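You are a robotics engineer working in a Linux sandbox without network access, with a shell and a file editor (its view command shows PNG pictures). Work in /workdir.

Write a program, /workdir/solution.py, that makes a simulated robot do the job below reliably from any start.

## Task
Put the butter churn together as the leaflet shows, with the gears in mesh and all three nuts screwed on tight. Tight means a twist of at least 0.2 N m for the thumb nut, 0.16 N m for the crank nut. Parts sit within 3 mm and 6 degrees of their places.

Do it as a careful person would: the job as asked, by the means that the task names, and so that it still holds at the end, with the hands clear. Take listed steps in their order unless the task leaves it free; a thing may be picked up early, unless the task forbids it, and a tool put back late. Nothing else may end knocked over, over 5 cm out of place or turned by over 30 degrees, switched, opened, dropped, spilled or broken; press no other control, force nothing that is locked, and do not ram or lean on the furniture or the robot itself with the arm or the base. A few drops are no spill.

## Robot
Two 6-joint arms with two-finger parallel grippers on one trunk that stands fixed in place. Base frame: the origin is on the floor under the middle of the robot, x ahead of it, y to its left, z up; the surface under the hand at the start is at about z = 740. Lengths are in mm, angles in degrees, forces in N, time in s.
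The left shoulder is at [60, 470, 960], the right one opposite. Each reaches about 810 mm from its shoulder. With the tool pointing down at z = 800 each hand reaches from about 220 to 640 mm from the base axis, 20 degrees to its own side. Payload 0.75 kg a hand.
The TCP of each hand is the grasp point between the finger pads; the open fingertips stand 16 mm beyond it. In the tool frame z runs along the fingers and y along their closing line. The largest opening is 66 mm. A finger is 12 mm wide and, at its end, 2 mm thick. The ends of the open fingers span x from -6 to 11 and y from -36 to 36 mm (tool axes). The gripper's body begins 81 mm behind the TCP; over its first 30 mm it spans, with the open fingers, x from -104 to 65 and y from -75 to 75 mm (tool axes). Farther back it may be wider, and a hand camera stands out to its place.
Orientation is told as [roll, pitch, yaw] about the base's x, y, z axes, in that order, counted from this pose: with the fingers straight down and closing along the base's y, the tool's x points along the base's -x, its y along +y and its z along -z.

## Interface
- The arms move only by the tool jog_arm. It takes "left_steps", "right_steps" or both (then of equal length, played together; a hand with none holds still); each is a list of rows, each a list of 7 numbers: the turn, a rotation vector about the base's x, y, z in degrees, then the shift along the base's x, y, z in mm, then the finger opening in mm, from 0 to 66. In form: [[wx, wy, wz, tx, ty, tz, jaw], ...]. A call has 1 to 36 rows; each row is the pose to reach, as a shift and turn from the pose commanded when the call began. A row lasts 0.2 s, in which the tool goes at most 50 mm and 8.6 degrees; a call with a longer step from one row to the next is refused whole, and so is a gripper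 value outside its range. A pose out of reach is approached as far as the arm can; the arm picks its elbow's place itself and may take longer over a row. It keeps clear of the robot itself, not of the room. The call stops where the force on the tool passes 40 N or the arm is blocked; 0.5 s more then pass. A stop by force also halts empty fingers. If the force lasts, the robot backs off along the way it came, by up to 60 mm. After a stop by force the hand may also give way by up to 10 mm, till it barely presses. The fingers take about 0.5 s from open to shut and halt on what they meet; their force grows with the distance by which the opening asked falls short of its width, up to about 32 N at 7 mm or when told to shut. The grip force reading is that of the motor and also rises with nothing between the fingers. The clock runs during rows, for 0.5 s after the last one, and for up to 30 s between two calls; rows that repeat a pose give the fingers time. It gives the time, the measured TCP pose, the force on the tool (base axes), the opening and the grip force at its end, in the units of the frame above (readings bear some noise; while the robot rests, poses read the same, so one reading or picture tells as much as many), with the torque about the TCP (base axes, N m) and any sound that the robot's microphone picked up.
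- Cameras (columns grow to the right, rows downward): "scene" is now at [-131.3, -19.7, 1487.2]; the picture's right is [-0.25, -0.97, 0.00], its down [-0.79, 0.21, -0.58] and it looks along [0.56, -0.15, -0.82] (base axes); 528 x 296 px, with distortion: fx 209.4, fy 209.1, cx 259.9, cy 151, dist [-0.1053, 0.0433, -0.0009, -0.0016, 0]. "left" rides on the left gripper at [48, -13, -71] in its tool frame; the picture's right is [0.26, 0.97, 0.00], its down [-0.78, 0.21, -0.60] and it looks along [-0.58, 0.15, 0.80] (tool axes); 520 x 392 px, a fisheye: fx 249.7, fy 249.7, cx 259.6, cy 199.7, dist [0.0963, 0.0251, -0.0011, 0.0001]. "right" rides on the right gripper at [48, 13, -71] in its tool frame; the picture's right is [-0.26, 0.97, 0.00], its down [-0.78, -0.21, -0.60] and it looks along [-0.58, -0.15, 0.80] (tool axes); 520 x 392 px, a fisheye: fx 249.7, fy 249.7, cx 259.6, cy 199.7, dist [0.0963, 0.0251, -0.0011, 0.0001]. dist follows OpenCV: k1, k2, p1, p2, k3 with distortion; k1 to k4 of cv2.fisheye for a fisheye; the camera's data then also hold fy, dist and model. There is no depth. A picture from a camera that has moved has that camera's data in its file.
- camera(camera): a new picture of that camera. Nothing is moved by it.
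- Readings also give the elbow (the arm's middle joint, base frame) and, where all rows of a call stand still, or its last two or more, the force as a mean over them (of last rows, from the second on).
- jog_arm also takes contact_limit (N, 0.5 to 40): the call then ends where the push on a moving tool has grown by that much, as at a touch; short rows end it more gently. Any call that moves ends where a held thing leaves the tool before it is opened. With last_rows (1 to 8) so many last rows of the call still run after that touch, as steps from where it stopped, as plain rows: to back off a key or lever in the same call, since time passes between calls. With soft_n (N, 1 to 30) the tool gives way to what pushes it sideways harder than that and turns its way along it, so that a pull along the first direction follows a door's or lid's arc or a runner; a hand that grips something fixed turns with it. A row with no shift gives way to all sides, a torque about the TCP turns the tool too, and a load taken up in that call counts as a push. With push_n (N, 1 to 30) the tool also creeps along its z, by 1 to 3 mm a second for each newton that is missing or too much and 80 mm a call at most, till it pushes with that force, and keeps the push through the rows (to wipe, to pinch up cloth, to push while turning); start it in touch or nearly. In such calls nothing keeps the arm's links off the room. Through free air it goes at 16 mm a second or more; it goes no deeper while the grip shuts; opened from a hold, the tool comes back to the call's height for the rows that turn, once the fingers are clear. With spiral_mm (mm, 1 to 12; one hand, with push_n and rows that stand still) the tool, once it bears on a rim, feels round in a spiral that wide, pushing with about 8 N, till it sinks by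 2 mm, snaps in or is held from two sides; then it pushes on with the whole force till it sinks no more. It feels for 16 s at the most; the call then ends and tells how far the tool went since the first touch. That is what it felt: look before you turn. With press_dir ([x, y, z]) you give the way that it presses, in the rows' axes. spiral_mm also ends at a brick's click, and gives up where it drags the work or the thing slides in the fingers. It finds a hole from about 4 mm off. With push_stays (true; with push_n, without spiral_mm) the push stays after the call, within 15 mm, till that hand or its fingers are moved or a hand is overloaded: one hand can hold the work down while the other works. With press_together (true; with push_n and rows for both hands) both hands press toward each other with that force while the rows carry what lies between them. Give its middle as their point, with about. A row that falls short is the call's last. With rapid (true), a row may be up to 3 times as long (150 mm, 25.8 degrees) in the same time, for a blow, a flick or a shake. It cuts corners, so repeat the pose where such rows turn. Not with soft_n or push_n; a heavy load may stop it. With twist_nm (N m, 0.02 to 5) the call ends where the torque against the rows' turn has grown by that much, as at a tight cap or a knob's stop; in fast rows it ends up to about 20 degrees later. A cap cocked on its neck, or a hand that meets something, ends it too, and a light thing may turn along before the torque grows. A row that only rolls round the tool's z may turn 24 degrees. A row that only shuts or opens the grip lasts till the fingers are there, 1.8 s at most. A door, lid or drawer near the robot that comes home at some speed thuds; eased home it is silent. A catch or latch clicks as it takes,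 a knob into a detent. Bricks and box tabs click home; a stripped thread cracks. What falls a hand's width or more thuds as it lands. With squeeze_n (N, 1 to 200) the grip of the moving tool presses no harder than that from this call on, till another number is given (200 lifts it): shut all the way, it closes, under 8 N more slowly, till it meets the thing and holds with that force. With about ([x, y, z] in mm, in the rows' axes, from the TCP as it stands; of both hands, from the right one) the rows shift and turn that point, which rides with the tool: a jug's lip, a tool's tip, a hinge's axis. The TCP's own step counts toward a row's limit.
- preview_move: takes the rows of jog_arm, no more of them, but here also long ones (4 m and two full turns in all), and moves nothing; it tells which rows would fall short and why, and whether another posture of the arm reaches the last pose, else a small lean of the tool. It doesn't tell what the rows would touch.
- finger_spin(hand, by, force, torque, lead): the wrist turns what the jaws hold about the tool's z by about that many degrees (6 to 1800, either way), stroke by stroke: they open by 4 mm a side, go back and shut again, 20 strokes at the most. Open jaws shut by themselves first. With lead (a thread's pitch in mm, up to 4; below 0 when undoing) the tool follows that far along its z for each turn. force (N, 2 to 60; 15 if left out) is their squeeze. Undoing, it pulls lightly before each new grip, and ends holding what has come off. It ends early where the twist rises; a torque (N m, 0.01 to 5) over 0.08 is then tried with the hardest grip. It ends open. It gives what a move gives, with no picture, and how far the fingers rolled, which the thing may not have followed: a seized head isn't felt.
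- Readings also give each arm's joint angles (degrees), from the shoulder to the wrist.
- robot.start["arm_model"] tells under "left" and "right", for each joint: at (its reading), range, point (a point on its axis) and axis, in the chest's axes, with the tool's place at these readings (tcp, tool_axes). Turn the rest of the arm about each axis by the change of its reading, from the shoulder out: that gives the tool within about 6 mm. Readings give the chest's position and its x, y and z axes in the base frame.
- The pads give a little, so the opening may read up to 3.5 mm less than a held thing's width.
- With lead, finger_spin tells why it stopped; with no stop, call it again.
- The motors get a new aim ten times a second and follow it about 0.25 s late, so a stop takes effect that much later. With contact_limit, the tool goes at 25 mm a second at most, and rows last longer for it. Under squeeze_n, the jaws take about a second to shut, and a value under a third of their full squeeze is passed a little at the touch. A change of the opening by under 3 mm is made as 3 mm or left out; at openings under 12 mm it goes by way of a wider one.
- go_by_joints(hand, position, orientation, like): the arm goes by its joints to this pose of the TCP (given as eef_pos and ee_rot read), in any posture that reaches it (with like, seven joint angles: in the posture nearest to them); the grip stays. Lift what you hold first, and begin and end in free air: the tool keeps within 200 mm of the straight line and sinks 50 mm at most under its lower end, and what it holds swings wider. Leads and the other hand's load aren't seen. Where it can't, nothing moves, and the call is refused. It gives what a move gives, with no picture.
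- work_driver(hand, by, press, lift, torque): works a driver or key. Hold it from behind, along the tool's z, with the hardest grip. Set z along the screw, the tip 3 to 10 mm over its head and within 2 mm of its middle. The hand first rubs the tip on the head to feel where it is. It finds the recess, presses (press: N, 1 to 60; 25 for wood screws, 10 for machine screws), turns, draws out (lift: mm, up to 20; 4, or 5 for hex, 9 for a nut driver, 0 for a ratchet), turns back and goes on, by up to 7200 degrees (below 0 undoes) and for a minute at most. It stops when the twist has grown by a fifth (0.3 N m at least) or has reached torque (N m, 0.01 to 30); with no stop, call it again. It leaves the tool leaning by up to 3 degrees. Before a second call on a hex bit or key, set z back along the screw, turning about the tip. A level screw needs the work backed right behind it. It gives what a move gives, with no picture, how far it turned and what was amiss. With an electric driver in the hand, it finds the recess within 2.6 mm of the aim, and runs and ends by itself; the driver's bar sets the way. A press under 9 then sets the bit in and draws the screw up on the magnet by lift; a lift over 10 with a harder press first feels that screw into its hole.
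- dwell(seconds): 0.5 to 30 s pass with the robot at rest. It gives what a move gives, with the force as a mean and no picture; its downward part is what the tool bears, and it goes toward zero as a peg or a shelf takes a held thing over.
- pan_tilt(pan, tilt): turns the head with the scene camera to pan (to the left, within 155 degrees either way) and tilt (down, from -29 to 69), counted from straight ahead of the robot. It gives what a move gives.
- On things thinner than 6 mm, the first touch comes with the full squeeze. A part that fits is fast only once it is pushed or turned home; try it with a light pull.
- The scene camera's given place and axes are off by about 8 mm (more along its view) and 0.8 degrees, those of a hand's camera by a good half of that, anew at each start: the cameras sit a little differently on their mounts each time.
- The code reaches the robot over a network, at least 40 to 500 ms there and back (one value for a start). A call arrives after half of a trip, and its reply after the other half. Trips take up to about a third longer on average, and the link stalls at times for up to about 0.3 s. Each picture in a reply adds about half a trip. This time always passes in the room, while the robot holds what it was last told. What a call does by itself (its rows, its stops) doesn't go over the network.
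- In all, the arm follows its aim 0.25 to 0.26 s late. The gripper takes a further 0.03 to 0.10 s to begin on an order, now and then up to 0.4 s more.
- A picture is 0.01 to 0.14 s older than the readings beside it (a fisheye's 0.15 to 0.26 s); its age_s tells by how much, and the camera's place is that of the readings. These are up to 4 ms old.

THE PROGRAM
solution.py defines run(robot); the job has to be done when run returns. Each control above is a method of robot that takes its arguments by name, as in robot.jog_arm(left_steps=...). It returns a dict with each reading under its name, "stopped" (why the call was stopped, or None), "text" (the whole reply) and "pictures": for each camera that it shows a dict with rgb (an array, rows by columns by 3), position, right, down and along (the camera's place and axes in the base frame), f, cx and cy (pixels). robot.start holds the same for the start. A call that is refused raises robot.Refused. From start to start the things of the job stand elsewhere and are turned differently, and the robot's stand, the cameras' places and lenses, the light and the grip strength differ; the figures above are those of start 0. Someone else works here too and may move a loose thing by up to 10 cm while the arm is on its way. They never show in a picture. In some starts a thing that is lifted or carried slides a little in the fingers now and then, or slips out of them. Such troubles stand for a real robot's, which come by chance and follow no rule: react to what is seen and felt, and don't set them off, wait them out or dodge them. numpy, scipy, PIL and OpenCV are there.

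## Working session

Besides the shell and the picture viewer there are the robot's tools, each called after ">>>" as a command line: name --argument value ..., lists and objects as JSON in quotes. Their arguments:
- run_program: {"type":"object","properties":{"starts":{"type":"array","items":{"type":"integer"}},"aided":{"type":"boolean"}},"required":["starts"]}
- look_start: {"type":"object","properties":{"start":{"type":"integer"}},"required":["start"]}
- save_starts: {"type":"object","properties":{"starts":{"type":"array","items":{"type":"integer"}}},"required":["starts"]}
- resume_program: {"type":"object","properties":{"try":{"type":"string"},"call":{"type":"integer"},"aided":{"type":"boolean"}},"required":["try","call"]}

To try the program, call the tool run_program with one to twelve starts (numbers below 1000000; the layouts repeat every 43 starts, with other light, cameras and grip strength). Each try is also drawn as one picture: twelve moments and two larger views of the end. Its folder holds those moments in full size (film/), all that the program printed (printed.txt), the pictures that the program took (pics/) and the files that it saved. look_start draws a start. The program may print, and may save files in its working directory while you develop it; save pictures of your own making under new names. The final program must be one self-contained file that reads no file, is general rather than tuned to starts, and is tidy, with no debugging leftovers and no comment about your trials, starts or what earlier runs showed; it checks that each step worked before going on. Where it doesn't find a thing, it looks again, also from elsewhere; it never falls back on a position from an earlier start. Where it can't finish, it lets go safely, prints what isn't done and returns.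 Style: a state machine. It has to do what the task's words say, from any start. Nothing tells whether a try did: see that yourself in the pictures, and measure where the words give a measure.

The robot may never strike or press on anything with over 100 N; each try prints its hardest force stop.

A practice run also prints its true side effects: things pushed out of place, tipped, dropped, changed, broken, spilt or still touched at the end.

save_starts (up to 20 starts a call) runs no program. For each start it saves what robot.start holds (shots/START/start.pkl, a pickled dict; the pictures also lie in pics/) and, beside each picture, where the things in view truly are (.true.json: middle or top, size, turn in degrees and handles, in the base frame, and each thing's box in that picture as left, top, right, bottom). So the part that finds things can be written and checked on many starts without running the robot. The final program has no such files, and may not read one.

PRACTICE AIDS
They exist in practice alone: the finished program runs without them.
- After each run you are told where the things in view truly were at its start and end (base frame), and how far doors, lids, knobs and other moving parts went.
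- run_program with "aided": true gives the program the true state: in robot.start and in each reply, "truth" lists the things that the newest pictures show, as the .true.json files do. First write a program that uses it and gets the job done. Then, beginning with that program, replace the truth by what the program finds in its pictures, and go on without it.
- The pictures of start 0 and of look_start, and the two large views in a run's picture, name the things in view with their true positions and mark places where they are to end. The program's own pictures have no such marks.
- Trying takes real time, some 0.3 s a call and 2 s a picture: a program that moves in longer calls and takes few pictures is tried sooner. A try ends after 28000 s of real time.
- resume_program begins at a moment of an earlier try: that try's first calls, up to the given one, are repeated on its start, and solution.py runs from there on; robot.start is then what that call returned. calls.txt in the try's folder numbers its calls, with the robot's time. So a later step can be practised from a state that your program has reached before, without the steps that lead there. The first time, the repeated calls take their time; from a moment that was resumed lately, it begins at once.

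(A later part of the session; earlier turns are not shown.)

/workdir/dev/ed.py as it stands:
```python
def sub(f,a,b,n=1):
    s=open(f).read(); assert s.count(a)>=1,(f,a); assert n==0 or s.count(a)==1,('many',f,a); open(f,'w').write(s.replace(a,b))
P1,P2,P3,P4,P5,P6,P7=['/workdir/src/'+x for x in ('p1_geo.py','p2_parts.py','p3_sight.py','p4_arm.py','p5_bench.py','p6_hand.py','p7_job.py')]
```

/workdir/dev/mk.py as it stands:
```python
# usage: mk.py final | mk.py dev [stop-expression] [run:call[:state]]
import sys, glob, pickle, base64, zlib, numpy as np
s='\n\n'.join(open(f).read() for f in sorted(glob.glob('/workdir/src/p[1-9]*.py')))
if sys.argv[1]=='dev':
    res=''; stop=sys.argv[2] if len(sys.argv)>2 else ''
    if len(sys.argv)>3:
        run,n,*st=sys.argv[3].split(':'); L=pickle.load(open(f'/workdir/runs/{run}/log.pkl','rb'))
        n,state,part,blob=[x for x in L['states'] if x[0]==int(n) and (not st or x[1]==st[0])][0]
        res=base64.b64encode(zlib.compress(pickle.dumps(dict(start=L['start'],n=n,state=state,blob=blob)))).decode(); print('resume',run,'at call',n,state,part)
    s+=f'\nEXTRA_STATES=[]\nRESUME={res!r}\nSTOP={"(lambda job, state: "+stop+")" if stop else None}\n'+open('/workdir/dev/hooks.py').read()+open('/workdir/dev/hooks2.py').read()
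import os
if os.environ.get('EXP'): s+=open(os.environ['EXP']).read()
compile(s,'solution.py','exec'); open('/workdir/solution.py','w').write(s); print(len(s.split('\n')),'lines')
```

```bash
cd /workdir; cat src/p5_bench.py; cat src/p2_parts.py
```

```text
# ---------------------------------------------------------------- the table and what stands on it

NEAR_SIDE, FAR_SIDE, HALF_WIDTH = 180.0, 720.0, 660.0
SIGHT, CLOSE_SIGHT = 520.0, 340.0
STANDS = [(295, -55), (280, -45), (265, -35), (250, -30)]
RESTING = spread(9, 9, 2.5, 0.3, 0.3, 6)
KNOWN = spread(2.5, 2.5, 1.2, 0.3, 0.3, 2)
FOUND = spread(3, 3, 3, 0.3, 0.3, 10)
END_DOUBT = spread(1.4, 1.4, 0.4, 0.05, 0.05, 6)
VIEW_DOUBT = spread(1.2, 1.2, 1.2, 0.3, 0.3, 0.3)


def table_spots(picture, step, sight=SIGHT):
    """A grid over the part of the table that a picture shows."""
    spots = np.mgrid[NEAR_SIDE:FAR_SIDE:step, -HALF_WIDTH:HALF_WIDTH:step].reshape(2, -1).T
    seen = apply(inv(picture.camera), np.c_[spots, np.full(len(spots), TABLE + 15)])
    return spots[picture.shows(picture.project(seen)) & (np.linalg.norm(seen, axis=1) < sight) & (seen[:, 2] > 0)]


def askew(T):
    return tilt_of(T) > 6


def fallen(T):
    return tilt_of(T) > 42


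def tilting(thing):
    return spread(4, 4, 4, 8, 8, 0, about=thing.shape.heart)


def levelled(T):
    return T if askew(T) else upright(*T[:3, 3], yaw_of(T))


class Bench:
    """All that is known of the frame, the parts and the trays."""

    def __init__(self):
        self.frame = Thing('frame', frame_shape(), green, 0.42, 1.0, range(-90, 90, 15), twins=(180,))
        self.frame.local = np.eye(4)
        self.trays = [Thing('tray', tray_shape(*size), white, 0.65, 2.0, range(0, 180, 6)) for size in ((245, 270, 14), (118, 355, 20))]
        self.parts = churn_parts()
        self.paddle_end = Thing('paddle end', paddle_end_shape(), grey, 0.45, 1.5, range(0, 90, 15))
        self.stud_end = Thing('stud end', stud_end_shape(), grey, 0.55, 1.5)
        self.named = {thing.name: thing for thing in (self.frame, *self.parts)}

    def loose(self):
        return [part for part in self.parts if part.local is None and part.held is None]

    def known(self):
        return [thing for thing in (self.frame, *self.trays, *self.parts) if thing.pose is not None]

    def rested(self, T):
        """The pose stood upright on the table or on a tray, unless it lies askew or on top of something else."""
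        if askew(T) or T[2, 3] > TABLE + 25:
            return levelled(T)
        in_tray = any(tray.sure and tray.shape.solids[0].hole.distance(apply(inv(tray.pose), [T[:3, 3]]))[0] < 0
                      for tray in self.trays)
        return upright(*T[:2, 3], TABLE + TRAY_FLOOR * in_tray, yaw_of(T))

    def gap(self, points, margins=0.0, without=None):
        """How much room these points have, beyond their margins, from all that stands about."""
        gap, margins = 30.0, np.broadcast_to(margins, len(points))
        for thing in self.known():
            if thing is not without and thing.held is None:
                local = apply(inv(thing.pose), points)
                near = (np.hypot(local[:, 0], local[:, 1]) < thing.rough.radius + 40) & (local[:, 2] < thing.rough.height + 40)
                if near.any():
                    gap = min(gap, float((thing.rough.distance(local[near]) - margins[near]).min()))
        return gap

    # -- the churn

    def move_churn(self, T):
        for thing in (self.frame, *self.parts):
            if thing.local is not None:
                thing.pose = T @ thing.local

    def mount(self, part, T):
        """Notes that a part sits on the churn, by where its top is."""
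        local = inv(self.frame.pose) @ T
        part.local = upright(*apply(local, (0, 0, part.shape.height))[:2], part.place[2], yaw_of(local))
        part.pose, part.sure = self.frame.pose @ part.local, True

    def seats(self, part):
        """The poses in the frame in which a part fits onto what it goes on."""
        on = self.named[part.seat.on]
        place, yaw = apply(on.local, part.place - on.place), yaw_of(on.local)
        if part.name == 'large gear':
            pinion = self.named['small gear'].local
            line = bearing(pinion[:3, 3] - place)
            yaw = line - wrap(yaw_of(pinion) - line, 30) * 12 / 30
        return [upright(*place, yaw + more) for more in range(0, 360, part.seat.period or 10)]

    def lane(self):
        """The frame's way to a stand where both hands reach it from above: first nearer, then sideways."""
        start = upright(*self.frame.pose[:2, 3], TABLE, yaw_of(self.frame.pose))
        for x, y in STANDS:
            corners = [start, shifted(start, (x - start[0, 3], 0, 0)), upright(x, y, TABLE, 180 * round(yaw_of(start) / 180))]
            lane = [between(A, B, share) for A, B in zip(corners, corners[1:])
                    for share in np.linspace(0, 1, int(apart(A, B) / 70) + 2)[1:]]
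            if not any(self.swept(tray, tray.pose, lane[-2:]) for tray in self.trays if tray.sure):
                break
        return lane

    def swept(self, thing, T, lane):
        points = apply(T, thing.rough.points) * (1, 1, 0) + (0, 0, TABLE + 5)
        return any(self.frame.shape.solids[0].distance(apply(inv(U), points)).min() < 12 for U in lane)

    def hinders(self, part, T, lane):
        """Whether a part would be in the frame's way, or too near its posts to be picked up."""
        posts = apply(lane[-1], [(POST[0], side * POST[1], 0) for side in (1, -1)])
        on_table = apply(T, part.skin)[:, 2].min() < TABLE + 3
        return np.linalg.norm((posts - T[:3, 3])[:, :2], axis=1).min() < 105 or on_table and self.swept(part, T, lane)

    # -- seeing

    @staticmethod
    def shown(picture, thing, T, sight=SIGHT + 60):
        """The share of a thing that a picture would show."""
        points = apply(inv(picture.camera) @ T, thing.rough.points)
        return float((picture.shows(picture.project(points)) & (np.linalg.norm(points, axis=1) < sight)).mean())

    def measure(self, picture, thing, expected, doubt, camera=VIEW_DOUBT, twins=False):
        """Fits a thing near where it is expected.

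        The fit tells where it was 'seen', what 'share' of it showed, its 'score' and whether it is 'good'.
        """
        view = inv(picture.camera)
        screens = [(other.rough, view @ other.pose) for other in self.known()
                   if other is not thing and other.sure and apart(other.pose, expected) < 150]

        def belief(T):
            lever = carry_over(inv(T))
            return T, doubt + lever @ camera @ lever.T

        def match(T):
            points, directions, sides = sketch(picture, thing.shape, T, screens, 900)
            pixels, normals = picture.normals(apply(T, points)[None], directions[None] @ T[:3, :3].T)
            return float(likeness(picture, pixels, normals, sides, thing.colour, 1).sum() / max(picture.shows(pixels).sum(), 1))

        prior = belief(view @ expected)
        fit = Fit(picture, thing.shape, hunt(picture, thing.shape, thing.colour, *prior, screens)[0], *prior, screens)
        if twins and thing.twins and fit.count:
            twist = max((upright(0, 0, 0, yaw) for yaw in (0, *thing.twins)), key=lambda twist: match(fit.pose @ twist))
            fit = Fit(picture, thing.shape, fit.pose @ twist, *belief(prior[0] @ twist), screens)
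        fit.seen, fit.good = picture.camera @ fit.pose, fit.support >= thing.least and fit.count >= 25
        fit.score = fit.support + match(fit.pose) if fit.good else 0.0
        fit.share = fit.count / np.clip(len(outline(picture, thing.shape, fit.pose, whole=True)[0]), 1, 900)
        return fit

    def measure_loose(self, picture, thing, expected, doubt):
        """Fits a thing that stands or lies askew; if it is on its side, the way round that explains more edges."""
        fit = self.measure(picture, thing, levelled(expected), doubt + tilting(thing) * askew(expected))
        if fit.good and fallen(fit.seen) and thing.lying is not None:
            other = self.measure(picture, thing, fit.seen @ inv(thing.lying) @ upright(0, 0, 0, 180) @ thing.lying, tilting(thing) / 25)
            fit.seen = max(fit, other, key=lambda fit: fit.count * (fit.support - 0.15)).seen
        return fit

    def remount(self, picture, part, guide):
        """Sees just how a part sits on the churn. Of the paddle only the end shows, once the bridge is on."""
        if part.name != 'paddle':
            fit = self.measure(picture, part, part.pose, spread(1.5, 1.5, 1, 0.3, 0.3, 3), twins=True)
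        elif self.named['bridge'].done:
            fit = self.measure(picture, self.paddle_end, part.pose, END_DOUBT, VIEW_DOUBT / 100)
        else:
            fit = self.measure(picture, part, part.pose, spread(1.5, 1.5, 1, 1.5, 1.5, 12))
        if fit.good:
            self.mount(part, fit.seen)
            if part.name == guide:
                self.move_churn(fit.seen @ inv(part.local))

    def find_stud(self, picture, nut):
        """Moves a thumb nut's place from the middle of the bridge's eye to where the stud is."""
        bridge = self.named['bridge']
        fit = self.measure(picture, self.stud_end, self.frame.pose @ self.seats(nut)[0], END_DOUBT, VIEW_DOUBT / 100)
        if fit.good:
            nut.place[:2] = (apply(inv(bridge.pose), fit.seen[:3, 3]) + bridge.place)[:2]

    def review(self, picture, wanted):
        """Checks the places of the loose parts that a picture shows from near by, and seeks those that are gone."""
        checked = [part for part in self.loose() if part.pose is not None
                   and (part is wanted or self.shown(picture, part, part.pose, CLOSE_SIGHT) > 0.8)]
        fits = [self.measure_loose(picture, part, part.pose, RESTING) for part in checked]
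        finds = [(fit.score / part.telling, part, fit.seen) for part, fit in zip(checked, fits)]
        for part in checked:
            part.sure = False
        self.believe(finds, 1.0)
        self.discover([picture], checked, [wanted])
        self.believe(finds, 0.45)

    def candidates(self, picture, thing, shape, lies, near=None):
        """Poses at which a picture may show a thing."""
        spots = table_spots(picture, 7.0 if thing in self.trays else 3.5)
        if near is not None:
            spots = spots[np.linalg.norm(spots - near[:2, 3], axis=1) < 130]
        poses = [T for _, T in sweep(picture, shape, thing.colour, spots, [upright(0, 0, TABLE + 3) @ lie for lie in lies])]
        return [T for T in poses if self.shown(picture, thing, T) > 0.7 and not self.taken(thing, T)]

    def standing(self, picture, thing, doubt=FOUND, near=None):
        """Fits of a thing at the places where it may stand."""
        lies = [upright(0, 0, 0, yaw) for yaw in thing.yaws]
        return [self.measure(picture, thing, T, doubt) for T in self.candidates(picture, thing, thing.rough, lies, near)]

    def upset(self, picture, part):
        """Fits of a part at the places where it may lean on something or lie on its side."""
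        fits = [fit for fit in self.standing(picture, part, FOUND + tilting(part), part.pose) if not fallen(fit.seen)]
        lies = [] if part.lying is None else [upright(0, 0, 0, yaw) @ part.lying for yaw in range(0, 360, 15)]
        fits += [self.measure_loose(picture, part, T, FOUND) for T in self.candidates(picture, part, part.shape, lies, part.pose)]
        return [fit for fit in fits if askew(fit.seen) and fit.support > part.least + 0.1]

    def discover(self, pictures, things, perhaps_upset=()):
        """Looks all over the pictures for the things whose places are not known."""
        def search(things, fits):
            return [(fit.score / thing.telling * min(fit.share / 0.7, 1) * (1.1 if fallen(fit.seen) else 1), thing, fit.seen)
                    for thing in things if not thing.sure for picture in pictures for fit in fits(picture, thing)]
        finds = search(things, self.standing)
        self.believe([find for find in finds if find[1] in self.trays], 1.0)
        self.believe(finds, 1.12)
        self.believe(finds + search(perhaps_upset, self.upset), 1.0)

    def believe(self, finds, least):
        """Notes the finds that deserve more trust than the least, the best first; a place that misled before counts less."""
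        finds = [(trust * 0.8 ** sum(apart(T, U) < 20 for U in thing.misses), thing, T) for trust, thing, T in finds]
        for trust, thing, T in sorted(finds, key=lambda find: -find[0]):
            if trust > least and not thing.sure and not self.taken(thing, T):
                self.note(thing, T)

    def taken(self, thing, T):
        return any(other.sure for other in self.overlapping(thing, T))

    def overlapping(self, thing, T):
        def within(a, A, b, B):
            return b.rough.distance(apply(inv(B) @ A, [(0, 0, 6), a.rough.heart])).min() < 6
        if thing in self.trays:
            return [tray for tray in self.trays if tray is not thing and tray.sure and apart(tray.pose, T) < 170]
        return [other for other in self.known() if other is not thing and other not in self.trays and T[2, 3] < TABLE + 60
                and (within(thing, T, other, other.pose) or within(other, other.pose, thing, T))]

    def note(self, thing, T):
        for other in self.overlapping(thing, T):
            if other.local is None:
                other.pose = None
        thing.pose, thing.sure = upright(*T[:2, 3], TABLE, yaw_of(T)) if thing in self.trays else self.rested(T), True
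# ---------------------------------------------------------------- the churn's parts
# Each part has its origin under its bore. The frame's front faces its -x.

TABLE = 740.0
TRAY_FLOOR = 6.0
PLATE = 10.2
POST = np.array([22.1, 64.3])
POST_TOP, STUD_TOP = 133.0, 148.5
BRIDGE = 7.7
PIN = np.array([-42.7, 0.0])
PIN_TOP = 43.9


def frame_shape():
    solids = [prism(rounded(139.7, 176, 20.3) + (0.66, 0), 0, PLATE, smooth=True, tag='plate'),
              cylinder(55, PLATE, 15.6, hole=cylinder(51.1, PLATE, 15.6), tag='ring')]
    for side in (1, -1):
        solids += [cylinder(6.2, PLATE, POST_TOP, POST * (1, side), tag='post'),
                   cylinder(3.9, POST_TOP, STUD_TOP, POST * (1, side), tag='stud')]
    return Shape(solids, 2.0, faint=('ring foot', 'ring hole foot', 'post foot'), bare=('stud',))


def jar_shape():
    return Shape([cylinder(50, 0.5, 100, tag='wall')], 2.5, clear=True, lines=[(50.3, height) for height in (30, 50, 70)])


def paddle_shape():
    solids = [cylinder(4.85, 0, 119.7, tag='shaft'), prism(square(7), 119.7, 140.3, tag='square'),
              cylinder(7.75, 16.8, 75, tag='wood')]
    for low, high in ((18.4, 41.9), (48.8, 70.3)):
        solids += [prism(bar(-end, end, 3.5), low, high, tag='blade') for end in 33.75 * np.eye(2)]
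    return Shape(solids, bare=('shaft', 'square'))


def paddle_end_shape():
    return Shape([prism(square(7), 139.7, 140.3, tag='end')], 0.4)


def stud_end_shape():
    return Shape([cylinder(3.1, 7.5, 7.8, tag='end')], 0.4, faint=('end foot', 'end side'))


def lid_shape():
    return Shape([cylinder(51.2, 7.4, 10.6, tag='disc'),
                  cylinder(11.7, 10.6, 27, hole=cylinder(5.3, 10.6, 27), tag='hub')])


def bridge_shape():
    solids = [cylinder(13.1, 0, BRIDGE, hole=cylinder(7.5, 0, BRIDGE), tag='hub'),
              cylinder(10.8, 0, BRIDGE, PIN, tag='boss'), prism(bar((-8, 0), PIN, 17.7), 0, BRIDGE, tag='arm'),
              cylinder(4.0, BRIDGE, 37.2, PIN, tag='pin'), cylinder(3.3, 37.2, PIN_TOP, PIN, tag='thread')]
    for eye in (POST, POST * (1, -1)):
        solids += [cylinder(11.9, 0, BRIDGE, eye, hole=cylinder(5.5, 0, BRIDGE, eye), tag='eye'),
                   prism(bar(8 * unit(eye), eye - 6 * unit(eye), 15.3), 0, BRIDGE, tag='arm')]
    return Shape(solids, bare=('pin', 'thread'))


def thumb_nut_shape():
    return Shape([cylinder(14.2, 5.4, 14.9, hole=cylinder(4.05, 5.4, 14.9), tag='knurl'),
                  cylinder(7.9, 0, 5.4, hole=cylinder(4.05, 0, 5.4), tag='collar')], 1.0)


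def small_gear_shape():
    solids = [cylinder(9.64, 0, 16.8, hole=prism(square(7.2), 0, 16.8), tag='hub')]
    return Shape(solids + [prism(tooth(30 * k, 9.3, 13.85, 2.9, 0.6), 0, 8.9, tag='tooth') for k in range(12)], 1.0)


def large_gear_shape():
    solids = [cylinder(27.95, 0, 8.5, tag='disc'), cylinder(12, 8.5, 20.7, tag='hub'),
              prism(square(14.1), 20.7, 26.4, hole=prism(square(8.8), 20.7, 26.4), tag='square'),
              prism(square(14.1), 26.4, 27.4, top=square(11), hole=prism(square(8.8), 26.4, 27.4), tag='bevel')]
    return Shape(solids + [prism(tooth(6 + 12 * k, 27.75, 31.9, 3.0, 0.6), 0, 8.5, tag='tooth') for k in range(30)])


def crank_shape():
    knob, weight = (46.1, 0), (-35.1, 0)
    return Shape([cylinder(15, 0, 5.5, hole=prism(square(14.9), 0, 5.5), tag='eye'),
                  prism(bar((9, 0), knob, 12.4), 0, 5.5, tag='arm'), prism(bar((-9, 0), weight, 12.4), 0, 5.5, tag='arm'),
                  cylinder(8.7, 5.5, 31.6, knob, top=9.2, tag='knob'), cylinder(13.8, 0, 11.6, weight, tag='weight'),
                  cylinder(13.8, 11.6, 13.6, weight, top=12.4, tag='cap')], bare=('eye', 'arm', 'weight', 'cap'))


def crank_nut_shape():
    return Shape([cylinder(13.1, 5, 14.3, tag='knurl'), cylinder(13.1, 14.3, 16.5, top=9, tag='dome')], 1.0)


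def tray_shape(length, width, height):
    """A tray's rim."""
    hollow = prism(rounded(length - 8, width - 8, 14), -50, height + 50, smooth=True)
    return Shape([prism(rounded(length, width, 18), 0, height, hole=hollow, smooth=True, tag='rim')], 3.0,
                 faint=('rim foot', 'rim side'))


@functools.lru_cache(None)
def finger_shape(opening):
    """Both fingers in the tool's axes."""
    solids = []
    for side in (1, -1):
        def section(x0, x1, inner, outer):
            y0, y1 = sorted((side * (opening / 2 + inner), side * (opening / 2 + outer)))
            return np.array([[x1, y1], [x0, y1], [x0, y0], [x1, y0]])
        middle = section(-21.1, 19.1, 5.42, 25.75)
        solids += [prism(middle, -38, 16.2, top=section(-1.44, 8.48, 0.05, 1.76), smooth=True, tag='wedge'),
                   prism(section(-27.35, 26, 7.2, 34), -55, -38, top=middle, smooth=True, tag='root'),
                   prism(section(-36, 0, 6, 34), -81, -55, top=section(-27.35, 0, 7.2, 34), smooth=True, tag='root')]
    return Shape(solids, 1.0, faint=('wedge foot', 'root foot', 'root top', 'root side'))


@functools.lru_cache(None)
def hand_skin(opening):
    """Points all over the hand in the tool's axes, and the gap that each should keep from other things."""
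    body = np.array([[65.0, 75], [-104, 75], [-104, -75], [65, -75]])
    points = np.vstack([finger_shape(opening).skin(7), cylinder(17, -81, -60, (48, 0)).skin(15),
                        cylinder(45, -230, -111).skin(25)] + [prism(k * body, -111, -81).skin(20) for k in (1, 0.75, 0.5)])
    return points, np.clip(1.5 + 0.12 * (16 - points[:, 2]), 1.5, 11)


def green(r, g, b):
    return ((g - np.maximum(r, b)) / (g + 10) - 0.04) / 0.1


def red(r, g, b):
    return ((r - np.maximum(g, b)) / (r + 10) - 0.25) / 0.2


def brass(r, g, b):
    return ((np.minimum(r, g) - b) / (g + 10) - 0.2) / 0.2


def wood(r, g, b):
    return ((r - b) / (r + 10) - 0.15) / 0.15


def white(r, g, b):
    return (r / (b + 10) - 0.76) / 0.12


def grey(r, g, b):
    return np.minimum(1.6 - green(r, g, b), (np.minimum(r, b) - 35) / 25)


def black(r, g, b):
    most, least = np.maximum(np.maximum(r, g), b), np.minimum(np.minimum(r, g), b)
    return np.minimum((140 - most) / 50, (0.4 - (most - least) / (most + 20)) / 0.15)


def dark(r, g, b):
    return (110 - np.maximum(np.maximum(r, g), b)) / 40


def stack(*steps):
    """A plain stand-in for a round part, from the radius and top of each step."""
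    feet = [0] + [top for _, top in steps]
    return Shape([cylinder(radius, foot, top, tag='step') for (radius, top), foot in zip(steps, feet)])


def toppled(tilt, middle, height):
    """The pose of a thing on its side, with this point of its axis so high over the origin."""
    return pose((0, 0, height), turn((0, tilt, 0))) @ upright(0, 0, -middle, 45)


class Thing:
    """Something on the table, how to tell it in a picture, and what is known of its place.

    least is the share of its edges that a picture must match where it is expected, and telling the score
    that it needs elsewhere; yaws are those to try in a search; twins are turns after which it looks nearly
    the same; lying is its pose once it has toppled. Besides its pose it has a 'local' one in the frame while it is on the churn, and a 'held' one
    in the tool while it is carried.
    """

    def __init__(self, name, shape, colour, least, telling, yaws=(0,), rough=None, twins=(), lying=None):
        self.name, self.shape, self.colour, self.least, self.telling = name, shape, colour, least, telling
        self.yaws, self.rough, self.twins, self.lying = yaws, rough or shape, twins, lying
        self.round = len(yaws) == 1 and not twins
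        self.pose, self.sure, self.misses = None, False, []
        self.local, self.held, self.place = None, None, np.zeros(3)


# The fingertips close 'at' this place, 'tip' mm high where the part is 'top' mm high, and then read 'width'.
# 'yaws' is None where any will do; 'pinch' is the point of the tool that meets the part.
Grip = namedtuple('Grip', 'at tip top opening width lean yaws pinch', defaults=(0, None, (3, 0, 9)))
# A part meets what it goes 'on' at 'entry' mm above its place, and fits every 'period' degrees.
# The hand steers by the 'guide'. A part with a 'door' comes in from that side instead of from above.
Seat = namedtuple('Seat', 'entry on guide period door', defaults=('frame', 'frame', None, None))
# A nut runs down in about 'turn' degrees, and is then tightened to 'twist'; 'needed' is the least that will do.
Thread = namedtuple('Thread', 'turn twist needed')
PITCH = 1.25


class Part(Thing):
    """A thing that goes to a place in the frame, with the hand that puts it there."""

    def __init__(self, *looks, side, grip, place, seat, thread=None, **more):
        super().__init__(*looks, **more)
        self.side, self.grip, self.place, self.seat, self.thread = side, grip, np.array(place, float), seat, thread
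        self.grasped, self.score, self.turned, self.done = None, 0.0, 0.0, False
        self.skin = self.rough.skin(12)

    @property
    def leeway(self):
        """How far it can still slide down in the fingers."""
        pinched = apply(inv(self.grasped), self.grip.pinch)[2]
        return max(self.grip.top - pinched + 7, 1.0)

    @property
    def still_to_go(self):
        """How far a nut has yet to go down its thread."""
        return PITCH * max(self.thread.turn - self.turned, 0) / 360

    def could_hang(self, held):
        """Whether it can have slid to this pose in the tool without falling out."""
        slide = apply(inv(held), self.grip.pinch) - apply(inv(self.grasped), self.grip.pinch)
        return norm(slide[:2]) < 7 and -7 < slide[2] < self.leeway + 2


def churn_parts():
    """The parts in the leaflet's order."""
    top, on_axis = POST_TOP + BRIDGE, (0, 0, 9)
    crank_yaws = [side + skew for side in (0, 180) for skew in (0, 15, -15, 30, -30)]
    thumb_nuts = [
        Part(name, thumb_nut_shape(), brass, 0.55, 1.9, rough=stack((14.2, 14.9)), lying=toppled(90, 10, 14.2),
             side='right', grip=Grip((0, 0), 4.5, 15, 44, 26.5, pinch=on_axis),
             place=(POST[0], side * POST[1], top), seat=Seat(7.4, 'bridge', 'bridge'), thread=Thread(2035, 0.3, 0.2))
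        for name, side in (('first thumb nut', -1), ('second thumb nut', 1))]
    return [
        Part('jar', jar_shape(), None, 0.42, 0.95,
             side='left', grip=Grip((0, -48.6), 71, 100, 26, 4.0, 20),
             place=(0, 0, 11.5), seat=Seat(5.0, door=(100, 0, 40))),
        Part('paddle', paddle_shape(), wood, 0.42, 1.15, range(0, 90, 15), lying=toppled(105, 50, 29),
             side='left', grip=Grip((0, 0), 103, 141, 36, 8.6, 20),
             place=(0, 0, 18), seat=Seat(10.0, 'jar')),
        Part('lid', lid_shape(), None, 0.55, 1.25,
             side='left', grip=Grip((0, 0), 12.8, 27, 44, 22.6, 10),
             place=(0, 0, 106), seat=Seat(53.0, 'paddle')),
        Part('bridge', bridge_shape(), green, 0.5, 1.4, range(0, 360, 10),
             side='right', grip=Grip((-24, 0), 0.6, 8, 36, 17.5, 10, (0, 180)),
             place=(0, 0, POST_TOP), seat=Seat(15.5, period=360)),
        *thumb_nuts,
        Part('small gear', small_gear_shape(), brass, 0.45, 0.82, rough=stack((12.5, 8.9), (9.6, 16.8)), twins=(30, 60),
             lying=toppled(90, 4.5, 13.4), side='right', grip=Grip((0, 0), 11.3, 17, 36, 17.9),
             place=(0, 0, top), seat=Seat(18.3, 'paddle', 'bridge', 90)),
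        Part('large gear', large_gear_shape(), red, 0.42, 0.85, rough=stack((30.5, 8.5), (12, 20.7), (8, 27.4)),
             twins=range(12, 180, 12), side='right', grip=Grip((0, 0), 11.8, 21, 40, 23.4),
             place=(*PIN, top), seat=Seat(36.2, 'bridge', 'bridge', 12)),
        Part('crank', crank_shape(), wood, 0.45, 1.2, range(0, 360, 10),
             side='right', grip=Grip((0, 0), 0.7, 6, 46, 28.9, 0, crank_yaws),
             place=(*PIN, top + 21), seat=Seat(6.7, 'large gear', 'large gear', 90)),
        Part('crank nut', crank_nut_shape(), black, 0.55, 2.0, lying=toppled(90, 10, 13.1),
             side='right', grip=Grip((0, 0), 7.5, 15, 40, 24.7, pinch=on_axis),
             place=(*PIN, POST_TOP + 37.2), seat=Seat(6.9, 'large gear', 'large gear'), thread=Thread(1920, 0.26, 0.16))]
```

```bash
cd /workdir; cat src/p6_hand.py
```

```text
# ---------------------------------------------------------------- a hand at work

CLEAR = 10.0
BACK_OFF = 70.0
LIFT = 40.0
SEATED = 3.0
STROKE = 158.0
FINGERTIP = 16.2
PAD_MIDDLE = 3.0
OVER_RIM = 10.0

Grasp = namedtuple('Grasp', 'cost thing grip tool')


def backed(T, distance):
    return T @ pose((0, 0, -distance))


def raised(T, height):
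    return shifted(T, height * UP)


def grasp_pose(thing, grip, yaw, lean):
    """The tool's pose in the axes of the thing that it pinches."""
    axes = turn((0, 0, yaw)) @ turn((0, -lean, 0)) @ DOWN
    slant = np.radians(abs(lean))
    point = np.r_[grip.at, grip.tip + (FINGERTIP - grip.pinch[2]) * np.cos(slant) + 5.5 * np.sin(slant)]
    return pose(turn((0, 0, yaw * thing.round)) @ point - axes @ grip.pinch, axes)


def variants(grip):
    """A grip, and its stand-ins for cramped places, each with what it costs to fall back on it."""
    yield 0, grip
    yield 1, grip._replace(opening=grip.width + 10)
    if grip.tip < OVER_RIM < grip.top - 4.5:
        yield 3, grip._replace(tip=OVER_RIM, opening=grip.width + 10)


class Hand(Arm):
    """An arm that knows the bench and handles its things."""

    def __init__(self, robot, side, bench):
        super().__init__(robot, side)
        self.bench, self.sign = bench, np.sign(self.chain.shoulder[1])
        self.idle_twists = [-0.13]

    # -- getting about

    def room(self, T, opening, without=None):
        """The hand's room from all things, and from the table but for the fingers' ends."""
        points, margins = hand_skin(round(opening))
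        points = apply(T, points)
        return min((points[:, 2] - margins)[margins > 5].min() - TABLE, self.bench.gap(points, margins, without))

    def load_room(self, T):
        """The load's room, even if it slides down."""
        if self.cargo is None:
            return np.inf
        points = apply(raised(T @ self.cargo.held, -self.cargo.leeway), self.cargo.skin)
        return min(points[:, 2].min() - TABLE, self.bench.gap(points))

    def within_reach(self, T):
        """The pose, drawn toward the shoulder if need be."""
        out = self.chain.wrist(T) - self.chain.shoulder
        excess = norm(out[:2]) - np.sqrt(max(REACH ** 2 - out[2] ** 2, 0))
        return shifted(T, -max(excess, 0) * unit(out * (1, 1, 0)))

    def cleared(self, T):
        """The pose, raised till the hand and its load are well clear of all things."""
        for height in range(0, 300, 6):
            U = self.within_reach(raised(T, height))
            if min(self.room(U, max(self.jaw, self.opening)), self.load_room(U)) >= CLEAR:
                break
        return U

    def go(self, goal):
        """Goes to a pose, over whatever is in the way."""
        if not self.sure:
            self.anchor()
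        way = self.way(goal)
        lifts = maximum_filter1d([(self.cleared(T) - T)[2, 3] for T in way], 5)
        lifts = np.minimum(np.maximum.accumulate(lifts), np.maximum.accumulate(lifts[::-1])[::-1])
        path = [self.within_reach(raised(T, lift)) for T, lift in zip(way, lifts)]
        if lifts[0] > 0:
            self.travel(path[0], 20)
        self.follow([self.pose, *path[1:]], 35 if self.cargo is None else 25)
        if lifts[-1] > 0:
            self.travel(goal, 15)

    def park(self):
        place = np.array([330, self.sign * 380, 1010.0])
        if norm(self.pose[:3, 3] - place) > 25:
            self.jaw = OPEN
            self.go(pose(place, self.axes(place, 0, -self.sign * 20)))
        self.sure = False

    def view(self, place, distance, lean=0, roll=0, gauge=False):
        """A picture with this place in the part of it that the fingers leave free."""
        offset = np.array([48, 0, -71]) + distance * np.array([-0.31, 0, 0.95])
        for lean in range(lean, 46):
            axes = self.axes(place, lean, roll)
            T = pose(place - axes @ offset, axes)
            if self.stretch(T) < REACH - 8:
                break
        self.jaw = OPEN
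        self.go(self.cleared(T))
        return self.snap(gauge)

    def strain(self, poses, grip, without=None, roll=0.0):
        """How awkward it is to shut or open at the first pose and pass the others: infinite where that is not possible."""
        if max(map(self.stretch, poses)) > REACH - 2:
            return np.inf
        room = min(self.room(poses[0], opening, without) for opening in np.linspace(grip.width + 2, grip.opening, 3))
        if room < -2:
            return np.inf
        room, joints = min(room, *(self.room(T, grip.opening, without) for T in poses[1:])), self.joints_for(poses[0])
        low, high = self.chain.limits.T
        if room < -2 or joints[4] < 15 or (joints < low + 8).any() or (joints > high - 8).any():
            return np.inf
        points = apply(poses[0], hand_skin(round(grip.opening))[0])
        beyond = (points[:, 0] - 0.58 * (points[:, 2] - TABLE)).max() - 645
        return abs(joints[5] - roll) / 60 + max(35 - joints[4], 0) / 10 + 0.8 * max(6 - room, 0) + np.clip(beyond / 15, 0, 2)

    # -- taking

    def best_grasp(self, thing, usual):
        if not fallen(thing.pose):
            heading = bearing(thing.pose[:3, 3] - self.chain.shoulder) - yaw_of(thing.pose)
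            ways = list(itertools.product(range(usual.lean, 39, 3), usual.yaws or heading + np.arange(-150, 151, 15)))
        else:
            upward = bearing(thing.pose[2, :3])
            ways = [(side * lean, upward + 90 * (1 + side) + skew)
                    for lean in range(12, 140, 4) for side in (1, -1) for skew in (0, 15, -15)]
        best = Grasp(np.inf, thing, usual, None)
        for (extra, grip), (lean, yaw) in itertools.product(variants(usual), ways):
            cost = extra + abs(abs(lean) - grip.lean) / 10 + 3 * (lean != 0 and not any(grip.pinch[:2]))
            if cost < best.cost:
                tool = grasp_pose(thing, grip, yaw, lean)
                T = thing.pose @ tool
                cost += self.strain([T, backed(T, BACK_OFF / 2), backed(T, BACK_OFF), raised(T, LIFT)], grip, thing)
                best = min(best, Grasp(cost, thing, grip, tool), key=lambda grasp: grasp.cost)
        return best

    def reach_for(self, grasp):
        """Brings the open fingers around a thing, looking twice on the way."""
        thing, self.jaw = grasp.thing, grasp.grip.opening
        self.go(backed(thing.pose @ grasp.tool, BACK_OFF))
        for doubt, distance, pace in ((RESTING, 28, 20), (KNOWN, 5, 10)):
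            fit = self.bench.measure_loose(self.snap(), thing, thing.pose, doubt)
            swung = tilt_of(inv(thing.pose) @ fit.seen) > 25
            thing.pose = fit.seen if fit.good else thing.pose
            if swung or not fit.good:
                thing.sure = False
                raise Trouble(f'the {thing.name} is not where it was')
            self.travel(backed(thing.pose @ grasp.tool, distance), pace)
        self.settle(thing.pose @ grasp.tool, grasp.grip.pinch, (0.7, 0.8, 1.1))

    def clasp(self, name, width, leeway=2.8):
        if abs(self.grip(0) - width) > leeway:
            raise Trouble(f'the fingers closed to {self.opening:.0f} mm, not on the {name}')

    def pick_up(self, grasp):
        part, grip = grasp.thing, grasp.grip
        self.reach_for(grasp)
        if self.grip(0) > grip.width + 2.8 and not fallen(part.pose):
            self.grip(grip.opening)
            self.settle(raised(part.pose @ grasp.tool, 2.5), grip.pinch, (1, 0.8, 1.5))
        self.clasp(part.name, grip.width, grip.width / 2 if fallen(part.pose) else 2.8)
        held = inv(self.pose) @ part.pose
        part.held = part.grasped = shifted(held, (0, -apply(held @ grasp.tool, part.grip.pinch)[1], 0))
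        self.cargo, part.score = part, np.inf
        self.travel(raised(self.pose, LIFT), 12)
        self.check_hold(self.snap(), first=True)

    def check_hold(self, picture, first=False):
        """Sees how the load lies in the fingers, where it may have slid or swung."""
        part = self.cargo

        def measure(drop, slack):
            held = shifted(part.grasped, -drop * part.grasped[:3, 2])
            lever = carry_over(inv(held))
            doubt = lever @ spread(1.5 * slack, 1, 1.5 * slack, 1.5, 2.5 * slack, 2.5, about=part.grip.pinch) @ lever.T
            return self.bench.measure(picture, part, picture.tool @ held, doubt, VIEW_DOUBT / 100, first)
        fit, slid = measure(0, 1), False
        if first or fit.score < 0.9 * part.score:
            for other in (measure(drop, 3) for drop in np.arange(0, part.leeway, 7)):
                if other.score > (1.0 if slid else 1.08) * fit.score and part.could_hang(inv(picture.tool) @ other.seen):
                    fit, slid = other, True
        if fit.good:
            part.held, part.score = inv(picture.tool) @ fit.seen, fit.score
            part.grasped = part.held if slid or first else part.grasped
        part.pose = picture.tool @ part.held

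    def release(self, opening):
        """Lets go and draws the fingers back."""
        if self.cargo is not None:
            self.cargo.pose, self.cargo.held, self.cargo = self.pose @ self.cargo.held, None, None
        self.relax()
        self.grip(opening)
        self.travel(self.within_reach(backed(self.pose, 55)), 15)

    # -- putting down

    def holding(self, T):
        """The tool's pose that holds the load at T."""
        return T @ inv(self.cargo.held)

    def gap_to(self, T):
        """The shift and turn that would bring the load to T."""
        return self.miss(self.holding(T), self.cargo.held[:3, 3])

    def lie_on(self, spot, yaw, tilt):
        """The load's pose on a spot of the table, tipped toward the side that lets the hand stand steeper."""
        part = self.cargo
        axes = turn((0, 0, yaw)) @ turn(tilt * unit(np.cross(UP, part.held[2, :3]) + 1e-9))
        points = part.skin @ axes.T
        return pose(self.bench.rested(upright(*spot, TABLE))[:3, 3] - (*points[:, :2].mean(0) * (tilt > 45), points[:, 2].min()), axes)

    def free_spot(self, taker, lane):
        """A pose for the load that leaves room around it and that the taker reaches with ease: upright, if that can be."""
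        part, bench, best = self.cargo, self.bench, (12.0, None)
        now = self.pose[:2, 3]
        tilts = [(0, 0), (1, 8), (2, 16), (3.5, 22)] + ([] if part.lying is None else [(5, tilt_of(part.lying))])
        spots = sorted(np.mgrid[240:500:20, -380:390:20].reshape(2, -1).T, key=lambda spot: norm(spot - now))
        for spot, (extra, tilt), yaw in itertools.product(spots, tilts, range(0, 360, 30)):
            cost = extra + norm(spot - now) / 100
            if cost < best[0]:
                T = self.lie_on(spot, yaw, tilt)
                cost += 2 * abs(T[:2, 2] @ unit(spot - taker.chain.shoulder[:2])) * (tilt > 45)
                easy = taker.stretch(pose(T[:3, 3] + (part.grip.tip + 90) * UP, taker.axes(T[:3, 3], part.grip.lean))) < REACH - 25
                if cost < best[0] and easy and bench.gap(apply(T, part.skin)) > 25 and not bench.hinders(part, T, lane):
                    cost += self.strain([self.holding(raised(T, height)) for height in (0, LIFT)], part.grip)
                    best = min(best, (cost, T), key=lambda choice: choice[0])
        if best[1] is None:
            raise Trouble(f'there is no room to put the {part.name} down')
        return best[1]

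    def set_down(self, T):
        part = self.cargo
        self.go(self.holding(raised(T, 25)))
        self.check_hold(self.snap())
        self.travel(self.holding(raised(T, 6)), 10)
        for _ in range(4):
            before = self.gap_to(T)[2]
            self.dip((0, 0, min(before, 0) - 3), part.held[:3, 3])
            if self.gap_to(T)[2] < before + 1:
                break
        self.release(part.grip.opening)
        if not fallen(T):
            part.pose = self.bench.rested(upright(*part.pose[:3, 3], yaw_of(part.pose)))

    # -- putting on

    def see_churn(self, picture, guide):
        """Brings the churn's place up to date by one of its parts; tells whether that was there."""
        guide = self.bench.named[guide]
        expected = upright(*guide.pose[:2, 3], TABLE + guide.place[2], yaw_of(guide.pose))
        for doubt in (KNOWN, RESTING):
            fit = self.bench.measure(picture, guide, expected, doubt)
            if fit.good:
                self.bench.move_churn(fit.seen @ inv(guide.local))
                break
        return fit.good

    def watch(self):
        picture = self.snap()
        self.check_hold(picture)
        return self.see_churn(picture, self.cargo.seat.guide)

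    def best_seat(self):
        """The load's pose in the frame that this hand reaches most easily, or None if it is held badly for that."""
        part = self.cargo
        lean = tilt_of(pose(axes=DOWN) @ part.held)
        if part.thread and (lean > 4.5 or norm(part.held[:2, 3]) > 2.0) or part.seat.period and lean > 45:
            return None
        seats = self.bench.seats(part)
        strains = [self.strain([self.holding(raised(self.bench.frame.pose @ seat, height)) for height in (0, part.seat.entry + 30)],
                               part.grip, roll=-110 if part.thread else 0) for seat in seats]
        return seats[np.argmin(strains)] if min(strains) < np.inf else None

    def hover(self, seat):
        """Brings the load to just above where it meets its seat."""
        part, frame = self.cargo, self.bench.frame

        def above(height):
            return self.holding(raised(frame.pose @ seat, part.seat.entry + height))
        door = self.holding(shifted(frame.pose @ seat, frame.pose[:3, :3] @ part.seat.door)) if part.seat.door else above(24)
        self.go(self.cleared(door))
        if not (self.watch() or self.watch()):
            frame.sure = False
            raise Trouble('the churn is not where it was')
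        top = above(20 if part.seat.door else (self.pose - above(0))[2, 3])
        self.travel(top, 15)
        self.settle(top, part.held[:3, 3], (1.5, 3, 1.5), 3)
        self.watch()
        self.travel(above(10), 15)
        self.settle(above(6), part.held[:3, 3], (1.2, 2.5, 1.2), 4)
        self.watch()

    def feel_about(self, seat, attempt):
        """Lifts the load off what it has met, and comes down a little to one side."""
        if attempt % 3 == 0:
            self.watch()
        gap = self.gap_to(self.bench.frame.pose @ seat)
        aside = turn((0, 0, 137.5 * attempt)) @ (0.7 * np.sqrt(max(attempt - 2, 0)), 0, 0)
        period = self.cargo.seat.period
        twist = gap[5] + (0, 0, 3, -3, 6, -6)[attempt % 6] * (0.2 if period == 360 else 1) if period else 0
        self.peck(0.8 * (gap[:3] + aside) * (1, 1, 0), self.cargo.held[:3, 3], -twist * self.chain.sense)

    def lower(self, seat):
        """Feels the load onto what it goes on, and down till it sits."""
        part, attempts = self.cargo, 0
        aim = height = -self.gap_to(self.bench.frame.pose @ seat)[2]
        while height > SEATED or (height < aim + 1.5 and height > -SEATED):
            gap = self.gap_to(self.bench.frame.pose @ seat)
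            if height > aim + 3.5:
                if part.seat.entry > 15 and height < min(SEATED + attempts / 2, 5.5):
                    break
                if attempts == 18:
                    raise Trouble(f'the {part.name} stays {height:.0f} mm above its seat')
                self.feel_about(seat, attempts)
                attempts += 1
            elif 14 < height < part.seat.entry - 2:
                aim = max(height - 14, 6)
                centre = self.gap_to(self.bench.frame.pose @ pose(part.place, seat[:3, :3]))[:2]
                self.slide(shifted(self.pose, np.r_[0.5 * (centre - np.clip(centre, -1.5, 1.5)), aim - height]))
            else:
                aim = min(max(height - 12, -4), part.seat.entry - 6, height - 3)
                self.dip(np.r_[gap[:2] * (height > part.seat.entry), aim - height], part.held[:3, 3])
            height = -self.gap_to(self.bench.frame.pose @ seat)[2]

    # -- screwing

    def start_thread(self, seat):
        """Stands the nut on its stud and gives it a first turn, in which it has to stay there."""
        nut = self.cargo

        def off_stud():
            self.watch()
            return self.gap_to(raised(self.bench.frame.pose @ seat, nut.seat.entry))[:3]
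        self.dip(self.gap_to(raised(self.bench.frame.pose @ seat, nut.seat.entry - 5))[:3], nut.held[:3, 3])
        for attempt in range(7):
            gap = off_stud()
            if norm(gap[:2]) < 1.2 + 0.1 * attempt and abs(gap[2]) < SEATED:
                break
            self.peck(0.8 * gap * (1, 1, 0), nut.held[:3, 3])
        before, angle = self.pose, self.joints[5]
        stopped = self.roll(STROKE - angle, 12, twist_nm=0.15)['stopped']
        nut.turned = self.joints[5] - angle
        drawn_down = (before - self.pose)[2, 3] > 0.45 * PITCH * nut.turned / 360
        if stopped or norm(off_stud()[:2]) > (3.2 if drawn_down else 1.8):
            self.roll(-nut.turned, 16)
            raise Trouble(f'the thread of the {nut.name} did not take')
        self.bench.mount(nut, self.pose @ nut.held)
        nut.held, self.cargo = None, None

    def around(self, nut, height=0.0):
        """The tool's pose, rolled as it is now, that pinches a nut on its stud."""
        height += nut.still_to_go + nut.grip.tip + 1 + FINGERTIP
        return nut.pose @ upright(0, 0, height, yaw_of(inv(nut.pose) @ self.pose @ pose(axes=DOWN))) @ pose(axes=DOWN)

    def regrip(self, nut, firmly=False):
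        """Opens, rolls back and shuts again. A firm grip lies deeper, with the nut in the middle of the pads."""
        self.relax()
        self.grip(nut.grip.opening - 4)
        self.settle(self.around(nut), nut.grip.pinch, (2, 2.5, 3))
        if norm(self.miss(self.around(nut), nut.grip.pinch)[:3]) > 5:
            raise Trouble(f'the fingers do not stay around the {nut.name}')
        self.roll(-STROKE - self.joints[5], 23)
        self.settle(self.around(nut) @ pose((-PAD_MIDDLE * firmly, 0, 2 * firmly)), nut.grip.pinch, (1, 1.5, 1.5))
        self.clasp(nut.name, nut.grip.width)

    def run_down(self, nut):
        """Turns a nut stroke by stroke till it is nearly down, and notes the twist that the wrist reads meanwhile."""
        while nut.turned < nut.thread.turn - 60:
            if self.joints[5] > STROKE - 25 or self.jaw > 0:
                self.regrip(nut)
            angle = self.joints[5]
            self.roll(min(STROKE - 12 - angle, nut.thread.turn - 50 - nut.turned), 16, twist_nm=0.15)
            nut.turned += self.joints[5] - angle
            if self.reply['stopped']:
                break
            self.idle_twists.append(self.twist)

    def wrench(self, nut):
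        """Turns on in small steps till the nut is tight or the fingers slide over its knurl; gives the greatest twist."""
        self.regrip(nut, firmly=True)
        most, borne = 0.0, 0
        while most < nut.thread.twist and borne < 70 and self.joints[5] < STROKE - 12 and self.opening > nut.grip.width - 2:
            step = 2.5 if most > 0.1 else 6
            self.roll(step, axis=PAD_MIDDLE)
            most = max(most, np.median(self.idle_twists) - self.twist)
            borne += step * (most > 0.1)
            nut.turned += step
        return most

    def tighten(self, nut):
        for _ in range(3):
            self.run_down(nut)
            twist = self.wrench(nut)
            if twist > nut.thread.needed + 0.02:
                break
        self.release(nut.grip.opening - 4)
        if twist < nut.thread.needed:
            raise Trouble(f'the {nut.name} is not tight yet')
```

```bash
cd /workdir/dev; python3 - <<'E'
from ed import *
sub(P5, "fit.count * (fit.support - 0.15)", "fit.count * (fit.support - 0.1)")
E
python3 mk.py dev; cat sm.py | head -60
```

```text
2240 lines
# compact summary: sm.py run [starts]
import sys,glob,re
run=sys.argv[1]; dirs=[f'/workdir/runs/{run}_start{s}' for s in sys.argv[2:]] or sorted(glob.glob(f'/workdir/runs/{run}_start*'),key=lambda d:int(d.split('start')[-1]))
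AB={'first thumb nut':'n1','second thumb nut':'n2','small gear':'sg','large gear':'lg','crank nut':'cn','crank':'cr','paddle':'pd','bridge':'br','jar':'jar','lid':'lid'}
for d in dirs:
    out=[]; cur=None; F=''
    for l in open(d+'/out.txt'):
        m=re.match(r'== (\d+) (\w+) (.*?) ?t=',l)
        if m:
            if cur: out.append(cur[0]+(f":{cur[1]}p" if cur[1] else '')+(f"F{cur[2]:.0f}" if cur[2]>11 else '')+cur[3]); cur=None
            n,st,p=m.groups()
            if st=='put_on': cur=[AB[p],0,0,'']
            elif st in('set_aside','survey','locate','resume','give_up'): out.append(f"[{st[:6]}{n}]")
        elif cur and re.match(r'\s+\d+ (peck|dip|slide)',l):
            cur[1]+=' peck ' in l; f=re.search(r'F \[(.*?)\]',l); cur[2]=max(cur[2],max(abs(float(x)) for x in f.group(1).split()))
        elif ' wrench ' in l: out.append('w'+l.split()[2][1:])
        elif 'clasp post' in l: F=l.split()[-1]
        elif not l.startswith((' ','==')) and 'discover' not in l and l.strip():
            if cur: out.append(cur[0]+f":{cur[1]}p"); cur=None
            out.append(f"<{n} {l.strip()[:60]}>")
    print(d.split('_')[-1][5:],F,' '.join(out)[:900])
```

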